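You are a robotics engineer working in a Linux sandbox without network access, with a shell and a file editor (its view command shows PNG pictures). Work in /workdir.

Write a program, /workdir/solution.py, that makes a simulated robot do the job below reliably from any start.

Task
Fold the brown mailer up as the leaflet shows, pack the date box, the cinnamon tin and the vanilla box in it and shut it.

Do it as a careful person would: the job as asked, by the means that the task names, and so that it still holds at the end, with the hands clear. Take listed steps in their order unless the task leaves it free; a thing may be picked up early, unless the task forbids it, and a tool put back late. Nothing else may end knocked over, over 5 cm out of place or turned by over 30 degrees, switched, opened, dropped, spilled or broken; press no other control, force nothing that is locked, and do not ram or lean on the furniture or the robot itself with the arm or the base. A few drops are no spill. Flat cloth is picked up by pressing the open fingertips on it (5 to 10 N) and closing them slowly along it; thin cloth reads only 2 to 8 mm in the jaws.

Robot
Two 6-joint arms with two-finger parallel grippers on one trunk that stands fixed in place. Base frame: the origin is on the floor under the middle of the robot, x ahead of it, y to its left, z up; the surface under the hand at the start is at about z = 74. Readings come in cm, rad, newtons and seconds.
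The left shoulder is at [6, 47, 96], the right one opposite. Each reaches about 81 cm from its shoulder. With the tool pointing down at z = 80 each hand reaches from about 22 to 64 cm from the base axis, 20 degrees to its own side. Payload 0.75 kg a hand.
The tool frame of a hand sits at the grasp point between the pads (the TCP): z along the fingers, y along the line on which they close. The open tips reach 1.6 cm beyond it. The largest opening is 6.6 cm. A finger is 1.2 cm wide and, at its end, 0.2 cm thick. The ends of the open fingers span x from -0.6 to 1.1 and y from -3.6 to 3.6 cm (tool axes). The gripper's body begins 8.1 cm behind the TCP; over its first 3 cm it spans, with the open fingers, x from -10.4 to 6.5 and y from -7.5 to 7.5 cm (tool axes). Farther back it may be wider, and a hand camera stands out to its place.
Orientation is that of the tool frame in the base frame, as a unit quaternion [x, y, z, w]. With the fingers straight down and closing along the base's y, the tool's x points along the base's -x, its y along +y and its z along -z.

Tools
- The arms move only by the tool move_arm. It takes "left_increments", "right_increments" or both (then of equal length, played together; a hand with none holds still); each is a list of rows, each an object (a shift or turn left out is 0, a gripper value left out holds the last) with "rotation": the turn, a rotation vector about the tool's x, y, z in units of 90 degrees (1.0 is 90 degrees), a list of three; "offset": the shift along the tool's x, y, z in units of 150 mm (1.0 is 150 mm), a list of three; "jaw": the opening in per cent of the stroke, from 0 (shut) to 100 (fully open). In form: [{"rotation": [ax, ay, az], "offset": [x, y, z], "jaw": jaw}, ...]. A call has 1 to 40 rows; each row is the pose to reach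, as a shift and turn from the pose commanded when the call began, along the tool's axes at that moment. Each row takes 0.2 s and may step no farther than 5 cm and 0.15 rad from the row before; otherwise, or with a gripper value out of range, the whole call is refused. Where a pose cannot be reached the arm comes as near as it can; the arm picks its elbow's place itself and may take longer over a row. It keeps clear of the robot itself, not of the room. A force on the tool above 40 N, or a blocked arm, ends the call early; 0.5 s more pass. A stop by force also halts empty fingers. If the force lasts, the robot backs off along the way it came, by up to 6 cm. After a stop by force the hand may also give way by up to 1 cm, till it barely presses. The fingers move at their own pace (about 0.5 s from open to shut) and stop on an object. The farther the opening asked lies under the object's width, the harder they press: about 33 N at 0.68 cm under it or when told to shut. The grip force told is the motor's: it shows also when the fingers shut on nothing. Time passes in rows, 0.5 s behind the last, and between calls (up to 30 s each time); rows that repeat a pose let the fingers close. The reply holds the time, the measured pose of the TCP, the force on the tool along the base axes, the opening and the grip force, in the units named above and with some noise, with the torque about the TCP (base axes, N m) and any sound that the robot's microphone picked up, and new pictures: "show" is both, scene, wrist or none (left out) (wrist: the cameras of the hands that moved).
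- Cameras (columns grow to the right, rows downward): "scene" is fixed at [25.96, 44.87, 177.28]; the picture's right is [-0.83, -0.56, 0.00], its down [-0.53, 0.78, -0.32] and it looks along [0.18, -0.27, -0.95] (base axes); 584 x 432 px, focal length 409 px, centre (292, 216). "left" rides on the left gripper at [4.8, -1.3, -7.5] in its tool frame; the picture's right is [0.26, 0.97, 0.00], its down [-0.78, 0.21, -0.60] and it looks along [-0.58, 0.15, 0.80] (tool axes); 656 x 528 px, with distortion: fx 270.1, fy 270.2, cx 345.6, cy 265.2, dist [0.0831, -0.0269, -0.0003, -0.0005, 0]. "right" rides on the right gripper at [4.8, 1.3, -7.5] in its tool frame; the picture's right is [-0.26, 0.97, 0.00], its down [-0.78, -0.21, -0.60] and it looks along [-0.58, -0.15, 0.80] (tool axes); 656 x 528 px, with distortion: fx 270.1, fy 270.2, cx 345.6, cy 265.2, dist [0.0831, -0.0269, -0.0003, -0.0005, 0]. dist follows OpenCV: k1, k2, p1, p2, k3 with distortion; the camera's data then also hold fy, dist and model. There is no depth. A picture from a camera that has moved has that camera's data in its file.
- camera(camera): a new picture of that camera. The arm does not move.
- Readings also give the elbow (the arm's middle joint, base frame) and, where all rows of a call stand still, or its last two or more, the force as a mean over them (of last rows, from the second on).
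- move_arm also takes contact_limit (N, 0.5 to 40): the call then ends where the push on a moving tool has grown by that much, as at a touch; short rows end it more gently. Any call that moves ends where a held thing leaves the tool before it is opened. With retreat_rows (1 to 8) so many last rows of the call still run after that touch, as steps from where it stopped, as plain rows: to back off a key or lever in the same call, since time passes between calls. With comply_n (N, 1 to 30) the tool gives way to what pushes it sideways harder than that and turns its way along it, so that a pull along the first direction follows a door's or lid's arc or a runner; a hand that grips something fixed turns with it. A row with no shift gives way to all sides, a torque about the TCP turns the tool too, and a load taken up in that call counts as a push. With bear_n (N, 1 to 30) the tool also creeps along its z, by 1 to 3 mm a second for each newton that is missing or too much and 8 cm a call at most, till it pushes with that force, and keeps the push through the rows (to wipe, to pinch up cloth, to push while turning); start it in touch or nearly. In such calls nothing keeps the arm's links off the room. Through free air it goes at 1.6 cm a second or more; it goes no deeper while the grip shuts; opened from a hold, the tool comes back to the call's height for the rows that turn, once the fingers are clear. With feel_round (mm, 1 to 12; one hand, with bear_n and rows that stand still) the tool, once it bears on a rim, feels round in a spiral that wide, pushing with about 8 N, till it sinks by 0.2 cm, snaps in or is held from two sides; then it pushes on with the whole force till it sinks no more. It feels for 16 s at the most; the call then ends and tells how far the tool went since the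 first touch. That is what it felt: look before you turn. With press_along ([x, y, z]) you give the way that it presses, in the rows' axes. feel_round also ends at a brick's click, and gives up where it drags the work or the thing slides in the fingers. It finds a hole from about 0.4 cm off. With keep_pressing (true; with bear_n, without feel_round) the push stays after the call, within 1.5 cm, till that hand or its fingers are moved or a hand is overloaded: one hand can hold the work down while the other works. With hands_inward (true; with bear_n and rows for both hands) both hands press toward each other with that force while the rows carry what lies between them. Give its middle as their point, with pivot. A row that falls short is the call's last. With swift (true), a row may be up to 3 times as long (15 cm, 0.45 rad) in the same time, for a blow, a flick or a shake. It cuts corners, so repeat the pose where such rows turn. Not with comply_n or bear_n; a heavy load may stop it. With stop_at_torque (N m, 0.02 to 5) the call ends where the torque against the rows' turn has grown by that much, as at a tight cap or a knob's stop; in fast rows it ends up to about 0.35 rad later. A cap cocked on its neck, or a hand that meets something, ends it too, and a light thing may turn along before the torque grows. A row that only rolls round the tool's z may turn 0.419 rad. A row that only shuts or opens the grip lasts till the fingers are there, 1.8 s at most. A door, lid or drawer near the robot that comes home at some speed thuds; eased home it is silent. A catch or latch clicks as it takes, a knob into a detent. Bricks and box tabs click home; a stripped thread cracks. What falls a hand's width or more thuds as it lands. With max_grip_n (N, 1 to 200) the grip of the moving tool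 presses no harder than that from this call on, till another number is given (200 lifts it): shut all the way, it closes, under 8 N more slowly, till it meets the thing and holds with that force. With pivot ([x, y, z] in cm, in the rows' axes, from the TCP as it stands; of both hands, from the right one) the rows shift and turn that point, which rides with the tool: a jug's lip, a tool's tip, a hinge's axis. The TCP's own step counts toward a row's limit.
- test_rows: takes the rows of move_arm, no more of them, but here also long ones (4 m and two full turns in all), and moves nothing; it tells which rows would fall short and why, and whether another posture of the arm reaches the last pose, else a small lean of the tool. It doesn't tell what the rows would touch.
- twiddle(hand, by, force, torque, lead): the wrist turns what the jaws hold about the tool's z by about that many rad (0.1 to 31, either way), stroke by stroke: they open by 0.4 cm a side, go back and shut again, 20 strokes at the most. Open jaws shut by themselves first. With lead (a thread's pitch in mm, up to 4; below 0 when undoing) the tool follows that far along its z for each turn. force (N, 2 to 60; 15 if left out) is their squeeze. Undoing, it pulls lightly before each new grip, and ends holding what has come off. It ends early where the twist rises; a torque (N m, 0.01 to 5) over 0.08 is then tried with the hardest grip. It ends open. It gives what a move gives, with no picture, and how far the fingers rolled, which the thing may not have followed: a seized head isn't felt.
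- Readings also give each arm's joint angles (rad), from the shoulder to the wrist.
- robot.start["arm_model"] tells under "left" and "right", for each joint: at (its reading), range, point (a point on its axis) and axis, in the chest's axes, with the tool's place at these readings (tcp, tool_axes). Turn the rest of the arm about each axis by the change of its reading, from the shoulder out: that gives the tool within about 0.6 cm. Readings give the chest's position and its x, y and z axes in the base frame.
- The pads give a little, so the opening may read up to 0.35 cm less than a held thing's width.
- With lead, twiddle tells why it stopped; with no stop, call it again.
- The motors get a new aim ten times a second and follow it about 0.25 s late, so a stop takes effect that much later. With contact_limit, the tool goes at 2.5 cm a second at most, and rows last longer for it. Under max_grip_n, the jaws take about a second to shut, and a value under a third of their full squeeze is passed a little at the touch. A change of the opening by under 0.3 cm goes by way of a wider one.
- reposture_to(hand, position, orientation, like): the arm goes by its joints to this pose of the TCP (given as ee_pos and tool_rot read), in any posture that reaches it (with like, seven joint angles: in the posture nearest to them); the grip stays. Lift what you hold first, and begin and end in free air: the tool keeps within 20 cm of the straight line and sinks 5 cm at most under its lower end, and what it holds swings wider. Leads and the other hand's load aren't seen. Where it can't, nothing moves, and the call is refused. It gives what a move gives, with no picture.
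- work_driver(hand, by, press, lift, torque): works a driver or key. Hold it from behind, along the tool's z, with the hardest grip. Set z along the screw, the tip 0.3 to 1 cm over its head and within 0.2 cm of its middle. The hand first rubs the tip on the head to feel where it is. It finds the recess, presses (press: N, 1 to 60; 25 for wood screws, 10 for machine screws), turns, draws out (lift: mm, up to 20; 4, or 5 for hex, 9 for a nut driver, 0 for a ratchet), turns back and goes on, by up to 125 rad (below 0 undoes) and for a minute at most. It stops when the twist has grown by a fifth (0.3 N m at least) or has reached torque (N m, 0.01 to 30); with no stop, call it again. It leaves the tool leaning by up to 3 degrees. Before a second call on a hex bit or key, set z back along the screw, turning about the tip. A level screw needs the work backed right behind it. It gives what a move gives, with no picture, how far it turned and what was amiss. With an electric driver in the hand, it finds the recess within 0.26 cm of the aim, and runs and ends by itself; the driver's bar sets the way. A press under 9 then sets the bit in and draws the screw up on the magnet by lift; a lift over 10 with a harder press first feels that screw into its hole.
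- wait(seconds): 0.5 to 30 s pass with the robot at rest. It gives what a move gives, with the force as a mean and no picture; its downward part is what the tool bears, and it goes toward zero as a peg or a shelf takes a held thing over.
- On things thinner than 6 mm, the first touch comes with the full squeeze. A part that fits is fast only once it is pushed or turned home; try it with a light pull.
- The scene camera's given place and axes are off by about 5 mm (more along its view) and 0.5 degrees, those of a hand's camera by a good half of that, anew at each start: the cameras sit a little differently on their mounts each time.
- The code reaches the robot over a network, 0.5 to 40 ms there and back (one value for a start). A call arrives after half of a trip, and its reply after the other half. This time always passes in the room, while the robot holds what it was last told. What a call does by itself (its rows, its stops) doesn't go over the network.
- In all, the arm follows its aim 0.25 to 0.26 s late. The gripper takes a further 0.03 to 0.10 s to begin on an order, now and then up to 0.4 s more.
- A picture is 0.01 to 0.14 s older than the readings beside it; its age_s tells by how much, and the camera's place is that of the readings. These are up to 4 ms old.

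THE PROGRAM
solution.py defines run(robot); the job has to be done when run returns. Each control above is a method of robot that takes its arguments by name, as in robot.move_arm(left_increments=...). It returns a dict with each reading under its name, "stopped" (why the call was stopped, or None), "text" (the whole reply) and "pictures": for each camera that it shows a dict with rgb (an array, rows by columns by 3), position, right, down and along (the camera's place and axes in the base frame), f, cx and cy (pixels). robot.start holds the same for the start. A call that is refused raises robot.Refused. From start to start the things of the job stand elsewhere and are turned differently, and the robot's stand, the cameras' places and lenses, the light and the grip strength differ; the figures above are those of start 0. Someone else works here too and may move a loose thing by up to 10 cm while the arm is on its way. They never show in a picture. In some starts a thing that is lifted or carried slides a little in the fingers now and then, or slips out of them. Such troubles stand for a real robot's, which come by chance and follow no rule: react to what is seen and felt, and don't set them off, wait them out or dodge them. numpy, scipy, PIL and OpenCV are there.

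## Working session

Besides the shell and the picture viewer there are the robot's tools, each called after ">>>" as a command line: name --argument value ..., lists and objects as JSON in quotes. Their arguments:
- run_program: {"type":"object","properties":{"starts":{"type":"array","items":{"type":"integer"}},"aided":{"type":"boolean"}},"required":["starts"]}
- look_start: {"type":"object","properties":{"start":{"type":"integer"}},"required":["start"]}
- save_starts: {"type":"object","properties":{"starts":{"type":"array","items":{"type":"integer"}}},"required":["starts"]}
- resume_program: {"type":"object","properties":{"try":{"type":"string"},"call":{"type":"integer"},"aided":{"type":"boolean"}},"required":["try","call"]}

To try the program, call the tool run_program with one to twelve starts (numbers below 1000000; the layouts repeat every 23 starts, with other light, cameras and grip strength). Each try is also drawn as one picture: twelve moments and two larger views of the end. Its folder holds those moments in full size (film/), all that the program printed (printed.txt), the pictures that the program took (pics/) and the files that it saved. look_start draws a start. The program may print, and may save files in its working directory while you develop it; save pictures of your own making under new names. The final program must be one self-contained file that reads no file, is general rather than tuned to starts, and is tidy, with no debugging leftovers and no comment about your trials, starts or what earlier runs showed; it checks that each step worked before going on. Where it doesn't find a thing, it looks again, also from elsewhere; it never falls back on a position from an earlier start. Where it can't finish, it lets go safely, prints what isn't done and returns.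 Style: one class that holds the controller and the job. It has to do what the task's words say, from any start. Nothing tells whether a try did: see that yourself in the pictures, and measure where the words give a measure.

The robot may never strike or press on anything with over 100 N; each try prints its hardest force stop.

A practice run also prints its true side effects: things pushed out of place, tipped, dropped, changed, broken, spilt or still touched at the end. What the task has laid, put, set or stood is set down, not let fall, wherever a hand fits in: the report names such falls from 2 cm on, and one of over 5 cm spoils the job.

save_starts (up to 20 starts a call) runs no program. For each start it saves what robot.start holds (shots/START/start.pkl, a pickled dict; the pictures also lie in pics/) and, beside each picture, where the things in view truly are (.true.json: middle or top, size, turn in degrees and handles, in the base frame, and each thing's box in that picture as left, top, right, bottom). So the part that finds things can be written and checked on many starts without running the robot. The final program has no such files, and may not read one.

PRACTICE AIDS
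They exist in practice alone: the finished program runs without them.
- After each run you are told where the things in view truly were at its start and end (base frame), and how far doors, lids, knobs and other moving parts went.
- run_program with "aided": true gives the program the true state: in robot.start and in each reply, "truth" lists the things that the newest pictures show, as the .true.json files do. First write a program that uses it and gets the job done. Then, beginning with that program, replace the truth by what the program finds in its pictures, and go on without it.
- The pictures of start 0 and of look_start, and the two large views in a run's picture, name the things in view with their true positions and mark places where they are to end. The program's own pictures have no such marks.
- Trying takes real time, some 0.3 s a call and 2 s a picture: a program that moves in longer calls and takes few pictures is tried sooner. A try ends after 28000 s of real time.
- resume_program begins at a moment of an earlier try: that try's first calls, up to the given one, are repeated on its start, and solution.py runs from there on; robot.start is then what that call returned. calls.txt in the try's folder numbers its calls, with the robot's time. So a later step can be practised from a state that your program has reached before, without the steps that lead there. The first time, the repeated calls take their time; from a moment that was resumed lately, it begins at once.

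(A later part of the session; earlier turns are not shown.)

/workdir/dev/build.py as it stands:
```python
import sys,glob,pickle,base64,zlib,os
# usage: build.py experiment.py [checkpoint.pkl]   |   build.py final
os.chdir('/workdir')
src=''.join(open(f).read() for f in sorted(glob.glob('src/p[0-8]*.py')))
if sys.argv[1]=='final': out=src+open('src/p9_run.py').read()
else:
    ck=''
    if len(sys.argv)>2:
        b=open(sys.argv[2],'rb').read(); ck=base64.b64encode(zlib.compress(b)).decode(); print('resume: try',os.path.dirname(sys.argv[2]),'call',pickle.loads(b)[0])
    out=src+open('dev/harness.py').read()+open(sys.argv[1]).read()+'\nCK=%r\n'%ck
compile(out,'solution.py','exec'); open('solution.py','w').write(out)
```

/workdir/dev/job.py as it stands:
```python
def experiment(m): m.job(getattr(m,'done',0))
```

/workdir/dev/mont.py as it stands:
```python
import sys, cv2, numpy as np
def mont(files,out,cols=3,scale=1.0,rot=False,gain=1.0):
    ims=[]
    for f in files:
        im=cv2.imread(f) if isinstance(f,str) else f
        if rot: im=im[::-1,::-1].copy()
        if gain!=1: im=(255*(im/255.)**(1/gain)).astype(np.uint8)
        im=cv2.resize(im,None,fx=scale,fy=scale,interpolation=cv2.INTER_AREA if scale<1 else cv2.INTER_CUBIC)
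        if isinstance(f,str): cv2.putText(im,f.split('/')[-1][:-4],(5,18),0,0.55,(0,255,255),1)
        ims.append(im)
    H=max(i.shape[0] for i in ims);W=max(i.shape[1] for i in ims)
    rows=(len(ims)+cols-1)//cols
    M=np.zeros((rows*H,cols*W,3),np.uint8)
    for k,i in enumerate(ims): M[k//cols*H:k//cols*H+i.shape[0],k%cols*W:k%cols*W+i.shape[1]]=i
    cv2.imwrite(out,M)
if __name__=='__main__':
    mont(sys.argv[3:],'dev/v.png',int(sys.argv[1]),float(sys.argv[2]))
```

```bash
cd /workdir/dev; cat w.py; cat lib.py; cat ed.py; (time OMP_NUM_THREADS=1 timeout 500 python3 w.py "[0,5,21]") 2>&1 | tail -30
```

```text
from lib import *
from multiprocessing import Pool
def f(i): walk(i,int(sys.argv[2]) if len(sys.argv)>2 else 99)
if __name__=='__main__':
    with Pool(2) as p: p.map(f,eval(sys.argv[1]),1)
import sys,pickle,json,glob,time,os
import numpy as np
np.set_printoptions(precision=2,suppress=True,linewidth=200)
SRC=''.join(open(f).read() for f in sorted(glob.glob('/workdir/src/p[0-8]*.py')))
exec(compile(SRC,'src','exec'))
sys.path.insert(0,'/workdir/dev')
from mont import mont
class Fake:
    def __init__(s,i):
        s.start=pickle.load(open(f'/workdir/shots/{i}/start.pkl','rb')); s.pics=dict(s.start['pictures'])
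        s.truth={t['name']:t for c in ('left','right','scene') for t in json.load(open(glob.glob(f'/workdir/shots/{i}/pics/*{c}.true.json')[0]))['things']}
    def camera(s,camera): return {'pictures':{camera:s.pics[camera]}}
def yaw_of(T): return np.degrees(np.arctan2(T[1,0],T[0,0]))

def load(ck,view=None):
    n,d=pickle.load(open(ck,'rb')); m=MailerPacker.__new__(MailerPacker); d.pop('pinch',None); m.__dict__.update(d)
    if view:
        v=pickle.load(open(view,'rb')); m.aim=dict(v['aim']); m.jaw=dict(v['jaw']); m.box=v['box']; m.folds=dict(v['folds'])
    return m
def why(m,hand,plans,things=None,n=12):
    things=m.surroundings(hand) if things is None else things
    k=0
    for plan in plans:
        path,jaws,states=zip(*plan['steps']); touch=plan.get('touch',()); rest=[x for x in PANELS if x not in touch]
        for q in ([plan['from']] if 'from' in plan else m.postures(hand,path[0])):
            ch=m.track(hand,q,path,99,9)[1:]; lw=m.leeway(ch)
            if lw<0.03:
                if lw>-0.6: L=np.minimum(ch-LOW,HIGH-ch); i,j=np.unravel_index(L.argmin(),L.shape); print('  lee %.2f step %d joint %d swing %.2f'%(lw,i,j,np.abs(np.diff(ch,axis=0)).max(initial=0)))
                continue
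            c=[m.clearance(hand,q,j,np.vstack([things,m.card_points(f,rest)]),m.card_points(f,touch)) for q,j,f in zip(ch,jaws,states)]
            print('z',path[-1][:3,2],'lee %.2f'%lw,'clear',np.round(c,1)); k+=1
        if k>=n: break
def layout(i):
    f=Fake(i); m=MailerPacker(f); t=f.truth; b=t.get('brown mailer') or t.get('brown mailer inside')
    m.box=on_table(*b['centre'][:2],np.radians(b['yaw'])); b=t.get('goods board')
    if b is None:
        c=t['cinnamon tin']; b=dict(centre=c['centre'],yaw=c['yaw'])
    g=np.array([(x,y,z) for x in np.linspace(-9.5,9.5,11) for y in np.linspace(-12.5,12.5,13) for z in (0.15,1.6) if z>1 or abs(x)>9 or abs(y)>12]+[(x,y,3.2) for x in np.linspace(-6,6,7) for y in np.linspace(-10.5,10.5,11)])
    m.clutter=balls(place(on_table(*b['centre'][:2],np.radians(b['yaw'])),g)); return m
def where(B): return '(%.0f %.0f %.0f)'%(*B[:2,3],yaw_of(B))
def showlog(run,ck,a,b,tip=TIP,hand=None,box=None):
    m=load(ck); B=np.linalg.inv(m.box if box is None else box)
    for n,h,sent,q,w,way,push,aim in pickle.load(open(run+'/log.pkl','rb')):
        if a<=n<=b and hand in (None,h):
            T=B@m.forward(h,q+m.zero[h]); A=B@m.forward(h,aim+m.zero[h])
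            print(n,h[0],'tip',place(T,tip),'aim',place(A,tip),'F',(B[:3,:3]@w[:3]).round(1),'push',(B[:3,:3]@push).round(1),'y',T[:3,1].round(1))
class Dry(MailerPacker):
    """offline stand-in: plays nothing, the arm is where it is aimed"""
    def play(s,orders,options):
        for h in orders: s.sent[h]=orders[h][-1][0]
    def swing(s,h,g): s.aim[h]=g; s.sent[h]=s.forward(h,g)
    def joints(s,h): return s.aim[h] if hasattr(s,'aim') else MailerPacker.joints(s,h)
    def rep(s,h,tag='',tip=None): print('rep',h,tag)
    def see(s,tag='',cam=''): pass
    def observe(s,tag='',cam=''): print('observe',tag)
    def ck(s,n): print('ck',n)
    note=rep
class Mute:
    def wait(s,**k): pass
def dry(exp,ck,view=None,prep=None):
    m=load(ck,view); m.__class__=Dry; m.robot=Mute(); g=dict(globals()); exec(open(exp).read(),g)
    if prep: prep(m)
    g['experiment'](m); return m
def culprit(m,hand,plan,things=None):
    """nearest thing per step"""
    things=m.surroundings(hand) if things is None else things
    path,jaws,states=zip(*plan['steps']); touch=plan.get('touch',())
    ch=max((m.track(hand,q,path,99,9)[1:] for q in m.postures(hand,path[0])),key=m.leeway); out=[]
    for q,j,s in zip(ch,jaws,states):
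        c={n:(m.clearance(hand,q,j,NOTHING,m.card_points(s,[n])) if n in touch else m.clearance(hand,q,j,m.card_points(s,[n]),balls(np.array([[500,0,0]])))) for n in PANELS}
        c['things']=m.clearance(hand,q,j,things,balls(np.array([[500,0,0]]))); c['none']=m.clearance(hand,q,j,NOTHING,balls(np.array([[500,0,0]])))-1e-6
        n=min(c,key=c.get); out.append('%s %.1f'%(n.replace('left ','L').replace('right ','R'),c[n]))
    return 'lee %.2f '%m.leeway(ch)+' | '.join(out)
def margin_of(m,hand,plan,things=None,floor=-9):
    things=m.surroundings(hand) if things is None else things
    path,jaws,states=zip(*plan['steps']); touch=plan.get('touch',()); rest=[x for x in PANELS if x not in touch]
    ch=max((m.track(hand,q,path,99,9)[1:] for q in m.postures(hand,path[0])),key=m.leeway); lw=m.leeway(ch)
    if lw<0.03: return -9,lw
    w=9
    for q,j,f in list(zip(ch,jaws,states))[::-1]:
        w=min(w,m.clearance(hand,q,j,np.vstack([things,m.card_points(f,rest)]),m.card_points(f,touch)))
        if w<floor: break
    return w,lw
Dry.ang=lambda s,*a:''
Dry.heard=lambda s,x:2
def truth_of(v): return pickle.load(open(v,'rb'))['truth']

class Walk(Dry):
    """offline walk through the whole job"""
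    def observe(s,*a,**k):
        if not k.get('aloft'): s.box=on_table(*footing(s.box))
    def confirm(s): pass
    def note(s,*a): pass
    def bear(s,*a): pass
    def plough(s,h,plan,f): s.aim[h]=plan['chain'][-1]; s.sent[h]=s.forward(h,s.aim[h]); s.move(h,shift(-2.5*plan['ways'][0]+UP)@s.aimed(h)); return 3.6
    def grip(s,h,n): s.held[h]=n
    def fit_good(s,n,f,sp): s.reply=dict(s.reply,right_width=GOODS[n][1]); return f
    def find_goods(s):
        for n in GOODS:
            t=s.truth[n]; s.goods[n]=shift((0,0,t['foot_top_z'][0]-TABLE))@on_table(*t['centre'][:2],np.radians(t['yaw']))
def walker(i):
    m=layout(i); m.truth=Fake(i).truth; m.__class__=Walk; m.robot=Mute()
    for h in HANDS: m.park(h)
    return m
def walk(i,upto=99,m=None,start=1):
    import traceback
    m=m or walker(i); o='%2d %s'%(i,where(m.box))
    for k,(name,f) in list(enumerate(m.stages()))[start:upto]:
        t0=time.time()
        try: f(); o+=' | %s %.0fs'%(where(m.box) if k in(1,2,3,6) else k,time.time()-t0)
        except Exception as e:
            tb=traceback.extract_tb(sys.exc_info()[2]); o+=' FAIL %s: %r at %s'%(name,e,'>'.join('%s:%d'%(t.name,t.lineno) for t in tb[1:] if t.name!='<lambda>')); break
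    print(o,flush=True); return m
def resumed(ck):
    m=load(ck); m.__class__=Walk; m.robot=Mute(); m.truth=pickle.load(open(sorted(glob.glob(os.path.dirname(ck)+'/v*.pkl'))[-1],'rb'))['truth']; return m
def sub(p,a,b,n=1):
    import glob
    p=glob.glob('/workdir/src/p%s*.py'%p)[0] if isinstance(p,int) else p
    s=open(p).read(); assert s.count(a)==n,(s.count(a),a); open(p,'w').write(s.replace(a,b))
def rep(p,a,b,new):
    """replace from marker a up to marker b (None = end)"""
    import glob
    p=glob.glob('/workdir/src/p%s*.py'%p)[0] if isinstance(p,int) else p
    s=open(p).read(); i=s.index(a); j=s.index(b,i+1) if b else len(s); open(p,'w').write(s[:i]+new+s[j:])
 0 (35 30 -91) | (36 29 -98) 1s | (36 29 -98) 2s | (35 18 64) 1s | 4 0s | 5 1s | (33 12 -5) 1s | 7 1s | 8 0s | 9 1s
 5 (36 29 -66) | (36 27 -98) 2s | (36 27 -98) 2s | (35 18 64) 1s | 4 0s | 5 1s | (33 11 -5) 1s | 7 0s | 8 1s | 9 1s
21 (50 31 6) | (36 27 -98) 1s | (36 27 -98) 1s | (35 18 64) 1s | 4 0s | 5 0s | (33 11 -5) 0s | 7 0s | 8 0s | 9 1s

real	0m15.495s
user	0m23.953s
sys	0m0.141s
```

```bash
cd /workdir; cat src/p2_see.py
```

```text
    # ----------------------------------------------------------------------------------------- seeing

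    def look(self, camera):
        """A new picture, with its camera's calibrated pose."""
        view = dict(self.robot.camera(camera=camera)["pictures"][camera], camera=camera)
        view["given"] = pose(np.c_[view["right"], view["down"], view["along"]], view["position"])
        if camera in HANDS:
            view["readings"] = self.joints(camera) - self.zero[camera]
            view["given"] = np.linalg.inv(self.forward(camera, view["readings"])) @ view["given"]
        view["log"] = np.log(cv2.GaussianBlur(view["rgb"].astype(np.float32), (0, 0), 0.7) + 4)
        return self.posed(view)

    def posed(self, view):
        camera = view["camera"]
        frame = view["given"] @ nudge(self.mount[camera])
        if camera in HANDS:
            frame = self.forward(camera, view["readings"] + self.zero[camera]) @ frame
        return dict(view, pose=frame)

    @staticmethod
    def card_shade(view, brown_spots):
        """An image in which card is higher than the table, and the mask of where it is one or the other."""
        red, green, blue = np.moveaxis(view["log"], -1, 0)
        hue, warmth = 0.7 * (green - blue) - (red - green), red - blue
        pixels = project(view, brown_spots)
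        values = np.array([sample(image, pixels, 0) for image in (hue, warmth, green)])
        usual = np.median(values[:, (values[1] > 0.15) & (values[2] > 3.9)], axis=1)
        brown = (np.abs(hue - usual[0]) < 0.17) & (np.abs(warmth - usual[1]) < 0.27) & (green > usual[2] - 0.8)
        return hue + 0.12 * green, brown

    @staticmethod
    def match_edges(view, shade, usable, points, normals, reach, least):
        """Searches across the model's edges for the steepest fall of `shade`. Returns the points that found
        one, the pixels of those falls and the edges' normals in the picture."""
        pixels = project(view, points)
        run = project(view, points + 0.1 * np.cross(UP, normals)) - pixels
        across = unit(run[:, ::-1] * (1, -1) + 1e-9)
        across *= np.sign(((project(view, points + 0.1 * normals) - pixels) * across).sum(1))[:, None]
        line = pixels[:, None] + across[:, None] * np.arange(-reach - 3, reach + 4)[:, None]
        windows = np.lib.stride_tricks.sliding_window_view
        fall = windows(sample(shade, line), 7, 1) @ np.array([1, 1, 1, 0, -1, -1, -1]) / 3
        fall *= windows(sample(usable.astype(np.float32), line) > 0.9, 7, 1)[..., [0, -1]].all(-1)
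        best = fall[:, 1:-1].argmax(1) + 1
        before, peak, after = (fall[np.arange(len(best)), best + k] for k in (-1, 0, 1))
        offset = best - reach + np.clip((before - after) / np.minimum(2 * (before - 2 * peak + after), -1e-6), -1, 1)
        found = peak > least
        return points[found], (pixels + across * offset[:, None])[found], across[found]

    @staticmethod
    def misses(view, match, moved=np.eye(4)):
        points, pixels, across = match
        return ((project(view, place(moved, points)) - pixels) * across).sum(1)

    @staticmethod
    def blank_edges(step=0.6):
        corners = HALF_OUTLINE + [(-u, v) for u, v in HALF_OUTLINE[-2::-1]]
        points, normals = along_edges(corners, step)
        return points + CARD * UP, normals

    def search_blank(self, view, middle, span, yaws):
        """The pose at which the flat blank's outline best fits a picture laid on the table."""
        cell, half = 0.4, 85
        steps = np.arange(-half - round(span / cell), half + round(span / cell) + 1) * cell
        grid = np.stack(np.broadcast_arrays(middle[0] + steps, middle[1] + steps[:, None], TABLE + CARD), -1)
        shade, brown = self.card_shade(view, grid[half:-half:2, half:-half:2].reshape(-1, 3))
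        pixels = project(view, grid)
        flat = cv2.GaussianBlur(sample(shade, pixels), (0, 0), 1.0)
        usable = cv2.erode((sample(brown, pixels, 0) > 0).astype(np.float32), np.ones((5, 5)))
        slopes = np.clip(np.stack(np.gradient(flat)[::-1], -1), -0.025, 0.025) * usable[..., None]
        slopes = cv2.GaussianBlur(slopes, (0, 0), 1.2)
        points, normals = self.blank_edges()
        results = []
        for yaw in yaws:
            template = np.zeros((2 * half + 1, 2 * half + 1, 2), np.float32)
            column, row = (np.round(points @ about_z(yaw).T / cell).astype(int)[:, :2] + half).T
            template[row, column] = -(normals @ about_z(yaw).T)[:, :2]
            _, score, _, (column, row) = cv2.minMaxLoc(cv2.matchTemplate(slopes, template, cv2.TM_CCORR))
            results.append((score, *grid[row + half, column + half, :2], yaw))
        return on_table(*max(results)[1:])

    def fit_blank(self, view, frame, freedom):
        """Refines where the flat blank lies as this view has it. Returns that pose and the matched edges."""
        points, normals = self.blank_edges()
        shade, brown = self.card_shade(view, place(frame, points * 0.6))
        scale = view["f"] / np.linalg.norm(view["pose"][:3, 3] - frame[:3, 3])
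        local = dict(view, pose=np.linalg.inv(frame) @ view["pose"])
        change = np.zeros(6)
        for reach in (1.6, 1.1, 0.7, 0.4, 0.3):
            reach = max(round(reach * scale), 3)
            moved = dict(view, pose=np.linalg.inv(nudge(change * freedom)) @ local["pose"])
            match = self.match_edges(moved, shade, brown, points, normals, reach, 0.04)
            change = least_squares(lambda x: np.r_[self.misses(local, match, nudge(x * freedom)), x], change,
                                   loss="cauchy", f_scale=max(reach / 5, 0.7)).x
        good = np.abs(self.misses(local, match, nudge(change * freedom))) < 1.5
        return frame @ nudge(change * freedom), tuple(part[good] for part in match)

    def find_blank(self):
        """Finds the flat blank in the scene camera's picture."""
        view = self.look("scene")
        frame = self.search_blank(view, (42, 15), 32, np.radians(np.arange(0, 360, 4)))
        frame, match = self.fit_blank(view, frame, np.array([1, 1, 0, 0, 0, 0.1]))
        if len(match[0]) < 70:
            raise RuntimeError("the blank is not to be seen")
        self.box = frame
        self.learn_tints(view)
        return view, match

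    def match_fingers(self, views):
        """The edges of the open fingertips in a hand's pictures, in the tool's frame."""
        hand = views[0]["camera"]
        mirror = np.array([1, -SIDE[hand], 1])
        edges = [along_edges(corners, 0.08, 0.5) for corners in FINGER_OUTLINES]
        points, normals = (np.vstack(part) for part in zip(*edges))
        points, normals = (points + TIP[2] * UP) * mirror, -normals * mirror
        dark = -np.sqrt(np.mean([view["rgb"].max(2) for view in views], 0)).astype(np.float32)
        local, change = dict(views[0], pose=views[0]["given"]), np.zeros(3)
        for reach in (20, 10, 5):
            moved = dict(local, pose=shift(-change) @ local["pose"])
            match = self.match_edges(moved, dark, dark < 0, points, normals, reach, 1.0)
            change = least_squares(lambda x: np.r_[self.misses(local, match, shift(x)), x], change,
                                   loss="cauchy", f_scale=reach / 4).x
        return match

    def adjust(self, sightings, fingers):
        """Fits the joints' zeros, the cameras' mounts and the blank's pose to all that was seen of it."""
        spread = np.r_[[0.03] * 12, ([0.3] * 3 + [0.008] * 3) * 2, 0.5, 0.5, 1.0, [0.008] * 3, 2, 2, 0.05]
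        start = self.box

        def errors(scaled):
            values = scaled * spread
            self.zero["left"], self.zero["right"], self.mount["left"], self.mount["right"], self.mount["scene"] = (
                values[:30].reshape(5, 6))
            self.box = start @ nudge(np.array([*values[30:32], 0, 0, 0, values[32]]))
            blank = [self.misses(self.posed(view), match, self.box) for view, match in sightings]
            tips = [2 * self.misses(dict(view, pose=view["given"] @ nudge(self.mount[view["camera"]])), match)
                    for view, match in fingers]
            return np.concatenate(blank + tips)

        def softened(scaled):
            error = errors(scaled)
            return np.r_[error / (1 + (error / 2) ** 2) ** 0.25, 6 * scaled]

        before = dict(self.zero)
        error = errors(least_squares(softened, np.zeros(len(spread)), max_nfev=30).x)
        for hand in HANDS:
            self.aim[hand] = self.aim[hand] + self.zero[hand] - before[hand]
        return np.median(np.abs(error))
```

```bash
cd /workdir; python3 dev/build.py dev/job.py
```

```text
(no output)
```

>>> run_program --starts '[5,21,0,1,3,7]' --aided true

```text
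start 5: the program ran to its end; ended at 666 s after 363 calls; force stops 0; side effects: kit box front is still touched; picture: runs/061_start5/film.png
truly, at the start (base frame, cm): brown mailer middle [36.3, 28.6, 74.1], turned -66.0 degrees; date box middle [59.5, -12.3, 76.4], turned 81.0 degrees; brown mailer inside top [36.7, 28.8, 74.3], turned -66.0 degrees; cinnamon tin middle [51.0, -11.5, 76.4], turned 84.0 degrees; vanilla box middle [43.4, -10.7, 76.4], turned 87.0 degrees; brown mailer back wall middle [45.3, 32.5, 74.1], turned to -0.0 degrees (shut 90.0, open 0.0); brown mailer lid middle [54.2, 36.4, 74.1], turned to -0.0 degrees (shut 90.0, open 0.0); brown mailer left back ear middle [40.1, 44.2, 74.1], turned to 0.0 degrees (shut 90.0, open 0.0); brown mailer left lid wing middle [49.4, 47.3, 74.1], turned to 0.0 degrees (shut 90.0, open 0.0); brown mailer left outer wall middle [30.7, 41.4, 74.1], turned to 0.0 degrees (shut 90.0, open 0.0); brown mailer tuck flap middle [62.7, 40.1, 74.1], turned to -0.0 degrees (shut 90.0, open 0.0); brown mailer right back ear middle [50.3, 20.8, 74.1], turned to 0.0 degrees (shut 90.0, open 0.0); brown mailer right lid wing middle [58.9, 25.4, 74.1], turned to 0.0 degrees (shut 90.0, open 0.0); brown mailer left wall top middle [29.1, 45.1, 74.1], turned to 0.0 degrees (shut 90.0, open 0.0); brown mailer left inner wall middle [27.6, 48.7, 74.1], turned to 0.0 degrees (shut 90.0, open 0.0); brown mailer right outer wall middle [41.9, 15.8, 74.1], turned to 0.0 degrees (shut 90.0, open 0.0)
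truly, at the end (base frame, cm): brown mailer middle [36.5, 27.0, 74.2], turned -99.0 degrees; date box middle [59.5, -12.3, 76.4], turned 81.0 degrees; brown mailer inside top [36.9, 26.9, 74.3], turned -99.0 degrees; cinnamon tin middle [51.0, -11.5, 76.4], turned 84.0 degrees; vanilla box middle [43.4, -10.7, 76.4], turned 87.0 degrees; brown mailer right front ear middle [28.5, 15.3, 77.7], turned to 0.9 degrees (shut 90.0, open 0.0); brown mailer front wall middle [30.4, 27.9, 77.8], turned to 89.4 degrees (shut 90.0, open 0.0); brown mailer right outer wall middle [34.4, 13.1, 74.2], turned to 0.7 degrees (shut 90.0, open 0.0); brown mailer right wall top middle [33.8, 9.2, 74.2], turned to -0.1 degrees (shut 90.0, open 0.0); brown mailer right back ear middle [41.8, 13.3, 77.5], turned to -14.1 degrees (shut 90.0, open 0.0); brown mailer right inner wall middle [33.2, 5.3, 74.3], turned to -0.2 degrees (shut 90.0, open 0.0); brown mailer back wall middle [43.1, 25.9, 77.8], turned to 82.2 degrees (shut 90.0, open 0.0); brown mailer right lid wing middle [42.5, 13.9, 87.3], turned to 0.8 degrees (shut 90.0, open 0.0); brown mailer lid middle [44.4, 25.7, 87.3], turned to 0.1 degrees (shut 90.0, open 0.0); brown mailer left front ear middle [34.7, 37.4, 77.7], turned to 89.8 degrees (shut 90.0, open 0.0); brown mailer left inner wall middle [38.3, 38.5, 82.0], turned to 71.9 degrees (shut 90.0, open 0.0)
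truly, parts that move: brown mailer back wall turns from 90 (shut) to 0 (open) degrees: -0 at the start, -0.4 to 158.8 on the way, 82.2 at the end; brown mailer lid turns from 90 (shut) to 0 (open) degrees: -0 at the start, -1.2 to 1.1 on the way, 0.1 at the end; brown mailer left back ear turns from 90 (shut) to 0 (open) degrees: 0 at the start, -67 to 151.2 on the way, 87.3 at the end; brown mailer left lid wing turns from 90 (shut) to 0 (open) degrees: 0 at the start, 0 to 0.9 on the way, 0.6 at the end; brown mailer left outer wall turns from 90 (shut) to 0 (open) degrees: 0 at the start, -0.4 to 90.4 on the way, 51.4 at the end; brown mailer tuck flap turns from 90 (shut) to 0 (open) degrees: -0 at the start, -0 to -0 on the way, 0 at the end; brown mailer right back ear turns from 90 (shut) to 0 (open) degrees: 0 at the start, -73.6 to 2.8 on the way, -14.1 at the end; brown mailer right lid wing turns from 90 (shut) to 0 (open) degrees: 0 at the start, 0 to 1.4 on the way, 0.8 at the end
!! [134] t=199 the left wall locked: the mailer's front does not rise (lock_side>raise_front>rock_back)
!! [191] t=323 the left wall locked: the mailer's front does not rise (lock_side>raise_front>rock_back)
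!! [248] t=440 the left wall locked: the left hand cannot reach (lock_side>raise_front>rock_back>leg)
!! [272] t=478 the left wall locked: the left hand cannot reach (lock_side>raise_front>rock_back>leg)
!! [363] t=666 the left wall locked: the left wall is not locked (lock_side>roll_side)
enough

start 21: the program ran to its end; ended at 694 s after 411 calls; force stops 1, the hardest at 45 N; side effects: none; picture: runs/061_start21/film.png
truly, at the start (base frame, cm): brown mailer middle [49.8, 30.7, 74.1], turned 6.0 degrees; date box middle [42.3, -9.3, 76.4], turned 150.0 degrees; brown mailer inside top [49.8, 31.1, 74.3], turned 6.0 degrees; cinnamon tin middle [38.5, -16.9, 76.4], turned 154.0 degrees; vanilla box middle [35.0, -23.8, 76.4], turned 157.0 degrees; brown mailer left front ear middle [38.1, 19.8, 74.1], turned to -0.0 degrees (shut 90.0, open 0.0); brown mailer left outer wall middle [35.9, 29.3, 74.1], turned to 0.0 degrees (shut 90.0, open 0.0); brown mailer front wall middle [50.8, 21.0, 74.1], turned to 0.0 degrees (shut 90.0, open 0.0); goods board middle [38.7, -16.4, 74.8], turned 153.0 degrees; brown mailer left wall top middle [31.9, 28.9, 74.1], turned to 0.0 degrees (shut 90.0, open 0.0); brown mailer left inner wall middle [28.0, 28.6, 74.1], turned to 0.0 degrees (shut 90.0, open 0.0); brown mailer left back ear middle [36.2, 39.1, 74.1], turned to 0.0 degrees (shut 90.0, open 0.0); brown mailer back wall middle [48.9, 40.5, 74.1], turned to -0.0 degrees (shut 90.0, open 0.0); brown mailer right front ear middle [63.5, 22.4, 74.1], turned to -0.0 degrees (shut 90.0, open 0.0); brown mailer right outer wall middle [63.8, 32.1, 74.1], turned to 0.0 degrees (shut 90.0, open 0.0); brown mailer left lid wing middle [36.0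, 48.9, 74.1], turned to 0.0 degrees (shut 90.0, open 0.0)
truly, at the end (base frame, cm): brown mailer middle [36.6, 28.1, 74.1], turned -98.0 degrees; date box middle [42.3, -9.3, 76.4], turned 150.0 degrees; brown mailer inside top [37.0, 28.1, 74.3], turned -98.0 degrees; cinnamon tin middle [38.5, -16.9, 76.4], turned 154.0 degrees; vanilla box middle [35.0, -23.8, 76.4], turned 157.0 degrees; brown mailer left wall top middle [38.9, 43.8, 79.4], turned to 34.1 degrees (shut 90.0, open 0.0); brown mailer left inner wall middle [38.5, 40.9, 81.7], turned to 70.7 degrees (shut 90.0, open 0.0); brown mailer left lid wing middle [45.7, 38.8, 87.4], turned to 0.7 degrees (shut 90.0, open 0.0); brown mailer left front ear middle [31.9, 38.9, 78.6], turned to 89.5 degrees (shut 90.0, open 0.0); brown mailer left outer wall middle [38.5, 41.0, 76.6], turned to 42.0 degrees (shut 90.0, open 0.0); brown mailer left back ear middle [41.8, 37.8, 77.9], turned to 83.5 degrees (shut 90.0, open 0.0); brown mailer tuck flap middle [45.0, 26.9, 96.6], turned to -0.0 degrees (shut 90.0, open 0.0); brown mailer lid middle [44.0, 27.0, 87.4], turned to 0.1 degrees (shut 90.0, open 0.0); brown mailer front wall middle [28.3, 29.3, 77.0], turned to 51.4 degrees (shut 90.0, open 0.0); red napkin middle [65.3, 71.3, 77.5]; brown mailer back wall middle [43.1, 27.2, 77.8], turned to 84.1 degrees (shut 90.0, open 0.0)
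truly, parts that move: brown mailer left front ear turns from 90 (shut) to 0 (open) degrees: -0 at the start, -0 to 156.3 on the way, 89.5 at the end; brown mailer left outer wall turns from 90 (shut) to 0 (open) degrees: 0 at the start, -0.6 to 90.4 on the way, 42 at the end; brown mailer front wall turns from 90 (shut) to 0 (open) degrees: 0 at the start, 0 to 90.1 on the way, 51.4 at the end; brown mailer left wall top turns from 90 (shut) to 0 (open) degrees: 0 at the start, 0 to 60.1 on the way, 34.1 at the end; brown mailer left inner wall turns from 90 (shut) to 0 (open) degrees: 0 at the start, 0 to 122.5 on the way, 70.7 at the end; brown mailer left back ear turns from 90 (shut) to 0 (open) degrees: 0 at the start, -64.9 to 152.3 on the way, 83.5 at the end; brown mailer back wall turns from 90 (shut) to 0 (open) degrees: -0 at the start, -0.2 to 157.1 on the way, 84.1 at the end; brown mailer right front ear turns from 90 (shut) to 0 (open) degrees: -0 at the start, -0 to 1.8 on the way, 1 at the end
!! [165] t=242 the left wall locked: the mailer's front does not rise (lock_side>raise_front>rock_back)
!! [288] t=505 the left wall locked: the left wall is not locked (lock_side>roll_side)
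!! [297] t=527 the left wall locked: stopped in row 5 (left hand): the force on the tool passed its limit at 45 N (the readings (lock_side>roll_side)
!! [383] t=648 the left wall locked: the mailer is out of reach (lock_side>raise_front>fetch)
!! [410] t=693 the left wall locked: it found no way there; nothing moved (lock_side>raise_front>fetch>touch_down>travel>swing>f>call>_answer)
enough

start 0: the program ran to its end; ended at 519 s after 295 calls; force stops 0; side effects: kit box front is still touched; kit box right front ear is still touched; picture: runs/061_start0/film.png
truly, at the start (base frame, cm): brown mailer middle [35.3, 30.4, 74.1], turned -91.0 degrees; date box middle [36.7, -4.6, 76.4], turned -166.0 degrees; brown mailer inside top [35.7, 30.4, 74.3], turned -91.0 degrees; cinnamon tin middle [39.3, -12.7, 76.4], turned -162.0 degrees; vanilla box middle [41.6, -20.0, 76.4], turned -159.0 degrees; brown mailer right outer wall middle [35.2, 16.4, 74.1], turned to 0.0 degrees (shut 90.0, open 0.0); goods board middle [39.1, -12.2, 74.8], turned -162.0 degrees; brown mailer right front ear middle [25.5, 17.8, 74.1], turned to -0.0 degrees (shut 90.0, open 0.0); brown mailer right wall top middle [35.1, 12.4, 74.1], turned to 0.0 degrees (shut 90.0, open 0.0); brown mailer front wall middle [25.6, 30.5, 74.1], turned to 0.0 degrees (shut 90.0, open 0.0); brown mailer right back ear middle [44.8, 17.5, 74.1], turned to 0.0 degrees (shut 90.0, open 0.0); brown mailer back wall middle [45.2, 30.3, 74.1], turned to -0.0 degrees (shut 90.0, open 0.0); brown mailer right inner wall middle [35.1, 8.5, 74.1], turned to 0.0 degrees (shut 90.0, open 0.0); brown mailer right lid wing middle [54.6, 18.2, 74.1], turned to 0.0 degrees (shut 90.0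, open 0.0); brown mailer left outer wall middle [35.5, 44.4, 74.1], turned to 0.0 degrees (shut 90.0, open 0.0); brown mailer lid middle [54.8, 30.1, 74.1], turned to -0.0 degrees (shut 90.0, open 0.0)
truly, at the end (base frame, cm): brown mailer middle [37.9, 28.1, 74.2], turned -107.0 degrees; date box middle [36.7, -4.6, 76.4], turned -166.0 degrees; brown mailer inside top [38.3, 28.0, 74.3], turned -107.0 degrees; cinnamon tin middle [39.3, -12.7, 76.4], turned -162.0 degrees; vanilla box middle [41.6, -20.0, 76.4], turned -159.0 degrees; brown mailer right front ear middle [28.2, 17.6, 77.7], turned to 1.7 degrees (shut 90.0, open 0.0); brown mailer front wall middle [31.8, 29.9, 77.8], turned to 87.2 degrees (shut 90.0, open 0.0); brown mailer right outer wall middle [33.9, 14.7, 74.2], turned to 0.1 degrees (shut 90.0, open 0.0); brown mailer right wall top middle [32.7, 10.8, 74.2], turned to 0.7 degrees (shut 90.0, open 0.0); brown mailer right lid wing middle [39.4, 15.1, 87.4], turned to 0.9 degrees (shut 90.0, open 0.0); brown mailer right back ear middle [40.7, 14.0, 77.7], turned to -12.8 degrees (shut 90.0, open 0.0); brown mailer back wall middle [43.8, 26.3, 77.8], turned to 90.2 degrees (shut 90.0, open 0.0); brown mailer right inner wall middle [31.6, 7.1, 74.3], turned to 0.7 degrees (shut 90.0, open 0.0); brown mailer lid middle [42.9, 26.6, 87.4], turned to 8.6 degrees (shut 90.0, open 0.0); brown mailer left front ear middle [37.4, 39.0, 77.8], turned to 82.4 degrees (shut 90.0, open 0.0); brown mailer tuck flap middle [41.5, 27.0, 96.6], turned to -0.5 degrees (shut 90.0, open 0.0)
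truly, parts that move: brown mailer right outer wall turns from 90 (shut) to 0 (open) degrees: 0 at the start, -8.3 to 3.8 on the way, 0.1 at the end; brown mailer right front ear turns from 90 (shut) to 0 (open) degrees: -0 at the start, -0 to 4.6 on the way, 1.7 at the end; brown mailer right wall top turns from 90 (shut) to 0 (open) degrees: 0 at the start, -1.7 to 2.3 on the way, 0.7 at the end; brown mailer front wall turns from 90 (shut) to 0 (open) degrees: 0 at the start, -0.4 to 90 on the way, 87.2 at the end; brown mailer right back ear turns from 90 (shut) to 0 (open) degrees: 0 at the start, -62.4 to 0.9 on the way, -12.8 at the end; brown mailer back wall turns from 90 (shut) to 0 (open) degrees: -0 at the start, -0.3 to 91.2 on the way, 90.2 at the end; brown mailer right inner wall turns from 90 (shut) to 0 (open) degrees: 0 at the start, -1.6 to 2 on the way, 0.7 at the end; brown mailer right lid wing turns from 90 (shut) to 0 (open) degrees: 0 at the start, 0 to 1.2 on the way, 0.9 at the end
!! [103] t=128 the back wall up: the right hand cannot get to its work (crease_back>begin)
!! [122] t=166 the back wall up: the left back ear is not in the left hand (crease_back>scoop_ear>grip)
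!! [179] t=285 the left wall locked: the right hand cannot get to its work (lock_side>raise_front>pinch>begin)
!! [269] t=476 the left wall locked: the left wall is not locked (lock_side>roll_side)
!! [295] t=519 the left wall locked: the left wall is not locked (lock_side>roll_side)
enough

start 1: the program ran to its end; ended at 585 s after 401 calls; force stops 0; side effects: none; picture: runs/061_start1/film.png
truly, at the start (base frame, cm): brown mailer middle [34.6, 19.7, 74.1], turned -80.0 degrees; date box middle [52.7, -15.7, 76.4], turned 149.0 degrees; brown mailer inside top [35.0, 19.8, 74.3], turned -80.0 degrees; cinnamon tin middle [48.8, -23.3, 76.4], turned 153.0 degrees; vanilla box middle [45.2, -30.1, 76.4], turned 156.0 degrees; brown mailer right inner wall middle [38.5, -1.8, 74.1], turned to 0.0 degrees (shut 90.0, open 0.0); brown mailer right wall top middle [37.8, 2.0, 74.1], turned to 0.0 degrees (shut 90.0, open 0.0); brown mailer right outer wall middle [37.1, 6.0, 74.1], turned to -0.0 degrees (shut 90.0, open 0.0); brown mailer front wall middle [25.0, 18.0, 74.1], turned to 0.0 degrees (shut 90.0, open 0.0); brown mailer right front ear middle [27.4, 5.4, 74.1], turned to -0.0 degrees (shut 90.0, open 0.0); goods board middle [49.0, -22.8, 74.8], turned 152.0 degrees; brown mailer back wall middle [44.2, 21.5, 74.1], turned to -0.0 degrees (shut 90.0, open 0.0); brown mailer right back ear middle [46.4, 8.9, 74.1], turned to 0.0 degrees (shut 90.0, open 0.0); brown mailer left front ear middle [22.8, 30.5, 74.1], turned to -0.0 degrees (shut 90.0, open 0.0); brown mailer left outer wall middle [32.1, 33.5, 74.1], turned to 0.0 degrees (shut 90.0, open 0.0); brown mailer left back ear middle [41.8, 34.0, 74.1], turned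 to 0.0 degrees (shut 90.0, open 0.0)
truly, at the end (base frame, cm): brown mailer middle [35.5, 24.8, 74.2], turned -68.0 degrees; date box middle [52.7, -15.7, 76.4], turned 149.0 degrees; brown mailer inside top [35.9, 25.0, 74.3], turned -68.0 degrees; cinnamon tin middle [48.8, -23.3, 76.4], turned 153.0 degrees; vanilla box middle [45.2, -30.1, 76.4], turned 156.0 degrees; brown mailer left lid wing middle [45.8, 41.8, 83.3], turned to 7.7 degrees (shut 90.0, open 0.0); brown mailer left inner wall middle [27.3, 45.2, 74.2], turned to 0.0 degrees (shut 90.0, open 0.0); brown mailer left back ear middle [39.0, 40.0, 76.4], turned to -4.4 degrees (shut 90.0, open 0.0); brown mailer left wall top middle [28.8, 41.5, 74.2], turned to 0.1 degrees (shut 90.0, open 0.0); brown mailer left outer wall middle [30.3, 37.8, 74.2], turned to -0.2 degrees (shut 90.0, open 0.0); brown mailer tuck flap middle [56.9, 33.4, 89.2], turned to -0.0 degrees (shut 90.0, open 0.0); brown mailer lid middle [50.4, 30.8, 83.0], turned to -0.9 degrees (shut 90.0, open 0.0); brown mailer left front ear middle [21.8, 33.1, 74.2], turned to 0.9 degrees (shut 90.0, open 0.0); red napkin middle [65.3, 66.2, 77.5]; brown mailer back wall middle [43.7, 28.1, 76.6], turned to 42.2 degrees (shut 90.0, open 0.0)
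truly, parts that move: brown mailer right inner wall turns from 90 (shut) to 0 (open) degrees: 0 at the start, -0.8 to 0.5 on the way, 0.2 at the end; brown mailer right wall top turns from 90 (shut) to 0 (open) degrees: 0 at the start, -1.1 to 1.5 on the way, 0.1 at the end; brown mailer right outer wall turns from 90 (shut) to 0 (open) degrees: -0 at the start, -5.2 to 1.1 on the way, 0 at the end; brown mailer front wall turns from 90 (shut) to 0 (open) degrees: 0 at the start, 0 to 1.1 on the way, 0.4 at the end; brown mailer right front ear turns from 90 (shut) to 0 (open) degrees: -0 at the start, -0 to 1 on the way, 0.8 at the end; brown mailer back wall turns from 90 (shut) to 0 (open) degrees: -0 at the start, -0.9 to 92.9 on the way, 42.2 at the end; brown mailer right back ear turns from 90 (shut) to 0 (open) degrees: 0 at the start, -73.4 to 2.9 on the way, -4.1 at the end; brown mailer left front ear turns from 90 (shut) to 0 (open) degrees: -0 at the start, -0 to 6.1 on the way, 0.9 at the end
!! [134] t=202 the left wall locked: the right hand cannot get to its work (lock_side>raise_front>pinch>begin)
!! [199] t=302 the left wall locked: the mailer is out of reach (lock_side>raise_front>rock_back>crease_back>scoop_ear>fetch)
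!! [260] t=393 the left wall locked: the mailer is out of reach (lock_side>raise_front>rock_back>crease_back>scoop_ear>fetch)
!! [337] t=496 the left wall locked: the mailer is out of reach (lock_side>raise_front>rock_back>crease_back>scoop_ear>fetch)
!! [401] t=585 the left wall locked: the mailer is out of reach (lock_side>raise_front>rock_back>crease_back>scoop_ear>fetch)
enough

start 3: the program ran to its end; ended at 611 s after 368 calls; force stops 1, the hardest at 48 N; side effects: none; picture: runs/061_start3/film.png
truly, at the start (base frame, cm): brown mailer middle [27.9, 23.3, 74.1], turned -86.0 degrees; date box middle [44.2, -33.7, 76.4], turned -3.0 degrees; brown mailer inside top [28.3, 23.3, 74.3], turned -86.0 degrees; cinnamon tin middle [44.2, -25.2, 76.4], turned 0.0 degrees; vanilla box middle [44.2, -17.5, 76.4], turned 3.0 degrees; brown mailer back wall middle [37.7, 23.9, 74.1], turned to -0.0 degrees (shut 90.0, open 0.0); brown mailer right back ear middle [38.3, 11.2, 74.1], turned to 0.0 degrees (shut 90.0, open 0.0); brown mailer lid middle [47.3, 24.5, 74.1], turned to -0.0 degrees (shut 90.0, open 0.0); brown mailer right lid wing middle [48.0, 12.6, 74.1], turned to 0.0 degrees (shut 90.0, open 0.0); brown mailer right outer wall middle [28.8, 9.3, 74.1], turned to 0.0 degrees (shut 90.0, open 0.0); brown mailer right wall top middle [29.0, 5.3, 74.1], turned to 0.0 degrees (shut 90.0, open 0.0); brown mailer left back ear middle [36.7, 36.6, 74.1], turned to 0.0 degrees (shut 90.0, open 0.0); brown mailer right inner wall middle [29.3, 1.4, 74.1], turned to 0.0 degrees (shut 90.0, open 0.0); goods board middle [44.2, -25.7, 74.8], turned 0.0 degrees; brown mailer front wall middle [18.1, 22.6, 74.1], turned to 0.0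 degrees (shut 90.0, open 0.0); brown mailer left lid wing middle [46.5, 36.4, 74.1], turned to 0.0 degrees (shut 90.0, open 0.0)
truly, at the end (base frame, cm): brown mailer middle [36.2, 23.0, 74.1], turned -98.0 degrees; date box middle [44.2, -33.7, 76.4], turned -3.0 degrees; brown mailer inside top [36.6, 23.0, 74.3], turned -98.0 degrees; cinnamon tin middle [44.2, -25.2, 76.4], turned 0.0 degrees; vanilla box middle [44.2, -17.5, 76.4], turned 3.0 degrees; brown mailer left inner wall middle [39.1, 44.7, 74.2], turned to -0.1 degrees (shut 90.0, open 0.0); brown mailer left lid wing middle [45.3, 33.8, 87.4], turned to 7.5 degrees (shut 90.0, open 0.0); brown mailer left wall top middle [38.6, 40.8, 74.2], turned to 0.2 degrees (shut 90.0, open 0.0); red napkin middle [55.6, 66.0, 77.4]; brown mailer left front ear middle [31.3, 33.5, 78.6], turned to 94.1 degrees (shut 90.0, open 0.0); brown mailer left outer wall middle [38.0, 36.9, 74.2], turned to 0.0 degrees (shut 90.0, open 0.0); brown mailer left back ear middle [41.4, 32.6, 78.0], turned to 85.0 degrees (shut 90.0, open 0.0); blue tea towel middle [61.0, 69.2, 75.9]; brown mailer tuck flap middle [45.4, 21.8, 96.5], turned to -0.1 degrees (shut 90.0, open 0.0); linen basket middle [63.0, 67.2, 77.2], turned 1.0 degrees; brown mailer lid middle [44.1, 21.9, 87.3], turned to -0.4 degrees (shut 90.0, open 0.0)
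truly, parts that move: brown mailer back wall turns from 90 (shut) to 0 (open) degrees: -0 at the start, -0.1 to 93.7 on the way, 82.4 at the end; brown mailer right back ear turns from 90 (shut) to 0 (open) degrees: 0 at the start, -72.3 to 1.1 on the way, -18.4 at the end; brown mailer lid turns from 90 (shut) to 0 (open) degrees: -0 at the start, -1.1 to 1.5 on the way, -0.4 at the end; brown mailer right lid wing turns from 90 (shut) to 0 (open) degrees: 0 at the start, 0 to 0.8 on the way, 0.6 at the end; brown mailer right outer wall turns from 90 (shut) to 0 (open) degrees: 0 at the start, -5.1 to 1.6 on the way, -0 at the end; brown mailer right wall top turns from 90 (shut) to 0 (open) degrees: 0 at the start, -1.1 to 0.5 on the way, 0.2 at the end; brown mailer left back ear turns from 90 (shut) to 0 (open) degrees: 0 at the start, -65.6 to 144.1 on the way, 85 at the end; brown mailer right inner wall turns from 90 (shut) to 0 (open) degrees: 0 at the start, -0.8 to 1 on the way, 0 at the end
!! [158] t=238 the left wall locked: stopped in row 6 (left hand): the force on the tool passed its limit at 48 N (the readings (lock_side>fold_ear)
!! [200] t=346 the left wall locked: the left flap is not raised (lock_side>raise_flap)
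!! [218] t=392 the left wall locked: the left flap is not raised (lock_side>raise_flap)
!! [296] t=507 the left wall locked: the mailer is out of reach (lock_side>raise_front>fetch)
!! [368] t=611 the left wall locked: the mailer is out of reach (lock_side>raise_front>fetch)
enough

start 7: the program ran to its end; ended at 610 s after 344 calls; force stops 0; side effects: kit box front is still touched; picture: runs/061_start7/film.png
truly, at the start (base frame, cm): brown mailer middle [27.4, 32.5, 74.1], turned -93.0 degrees; date box middle [42.8, -5.3, 76.4], turned 164.0 degrees; brown mailer inside top [27.8, 32.4, 74.3], turned -93.0 degrees; cinnamon tin middle [40.9, -13.6, 76.4], turned 167.0 degrees; vanilla box middle [39.2, -21.1, 76.4], turned 170.0 degrees; brown mailer right back ear middle [36.5, 19.3, 74.1], turned to 0.0 degrees (shut 90.0, open 0.0); brown mailer back wall middle [37.2, 32.0, 74.1], turned to -0.0 degrees (shut 90.0, open 0.0); brown mailer right outer wall middle [26.8, 18.5, 74.1], turned to 0.0 degrees (shut 90.0, open 0.0); brown mailer right lid wing middle [46.3, 19.6, 74.1], turned to 0.0 degrees (shut 90.0, open 0.0); brown mailer right wall top middle [26.6, 14.5, 74.1], turned to 0.0 degrees (shut 90.0, open 0.0); brown mailer lid middle [46.8, 31.6, 74.1], turned to -0.0 degrees (shut 90.0, open 0.0); brown mailer right inner wall middle [26.4, 10.6, 74.1], turned to 0.0 degrees (shut 90.0, open 0.0); brown mailer right front ear middle [17.2, 20.2, 74.1], turned to 0.0 degrees (shut 90.0, open 0.0); goods board middle [41.0, -13.1, 74.8], turned 167.0 degrees; brown mailer front wall middle [17.6, 32.9, 74.1], turned to 0.0 degrees (shut 90.0, open 0.0); brown mailer left back ear middle [37.7, 44.8, 74.1], turned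 to 0.0 degrees (shut 90.0, open 0.0)
truly, at the end (base frame, cm): brown mailer middle [35.6, 26.2, 74.3], turned -98.0 degrees; date box middle [41.1, -7.2, 76.4], turned 173.0 degrees; brown mailer inside top [36.0, 26.1, 74.4], turned -98.0 degrees; cinnamon tin middle [40.4, -15.6, 76.4], turned 176.0 degrees; vanilla box middle [39.9, -23.2, 76.4], turned 180.0 degrees; brown mailer right front ear middle [27.8, 14.4, 77.9], turned to 0.8 degrees (shut 90.0, open 0.0); brown mailer front wall middle [29.5, 27.0, 78.0], turned to 88.0 degrees (shut 90.0, open 0.0); brown mailer right outer wall middle [33.7, 12.3, 74.3], turned to 0.2 degrees (shut 90.0, open 0.0); brown mailer right wall top middle [33.2, 8.4, 74.3], turned to 0.1 degrees (shut 90.0, open 0.0); brown mailer right back ear middle [41.2, 12.6, 77.5], turned to -13.7 degrees (shut 90.0, open 0.0); brown mailer right inner wall middle [32.6, 4.5, 74.3], turned to 0.1 degrees (shut 90.0, open 0.0); brown mailer right lid wing middle [41.9, 13.3, 87.3], turned to 0.9 degrees (shut 90.0, open 0.0); brown mailer back wall middle [42.3, 25.3, 77.8], turned to 82.4 degrees (shut 90.0, open 0.0); brown mailer lid middle [43.6, 25.1, 87.3], turned to 0.8 degrees (shut 90.0, open 0.0); brown mailer left front ear middle [33.0, 38.6, 77.9], turned to 44.9 degrees (shut 90.0, open 0.0); brown mailer left back ear middle [41.0, 36.0, 78.0], turned to 80.6 degrees (shut 90.0, open 0.0)
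truly, parts that move: brown mailer right back ear turns from 90 (shut) to 0 (open) degrees: 0 at the start, -72.2 to 3.2 on the way, -13.7 at the end; brown mailer back wall turns from 90 (shut) to 0 (open) degrees: -0 at the start, -0.5 to 94.7 on the way, 82.4 at the end; brown mailer right outer wall turns from 90 (shut) to 0 (open) degrees: 0 at the start, -8.8 to 1.6 on the way, 0.2 at the end; brown mailer right lid wing turns from 90 (shut) to 0 (open) degrees: 0 at the start, 0 to 1.4 on the way, 0.9 at the end; brown mailer right wall top turns from 90 (shut) to 0 (open) degrees: 0 at the start, -2.9 to 0.8 on the way, 0.1 at the end; brown mailer lid turns from 90 (shut) to 0 (open) degrees: -0 at the start, -1.1 to 1.5 on the way, 0.8 at the end; brown mailer right inner wall turns from 90 (shut) to 0 (open) degrees: 0 at the start, -2.3 to 1 on the way, 0.1 at the end; brown mailer right front ear turns from 90 (shut) to 0 (open) degrees: 0 at the start, 0 to 1.3 on the way, 0.8 at the end
!! [142] t=214 the left wall locked: the mailer's front does not rise (lock_side>raise_front>rock_back)
!! [202] t=337 the left wall locked: the left hand cannot reach (lock_side>raise_front>rock_back>leg)
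!! [223] t=375 the left wall locked: the left hand cannot reach (lock_side>raise_front>rock_back>leg)
!! [317] t=566 the left wall locked: the left wall is not locked (lock_side>roll_side)
!! [344] t=610 the left wall locked: the left wall is not locked (lock_side>roll_side)
enough
```

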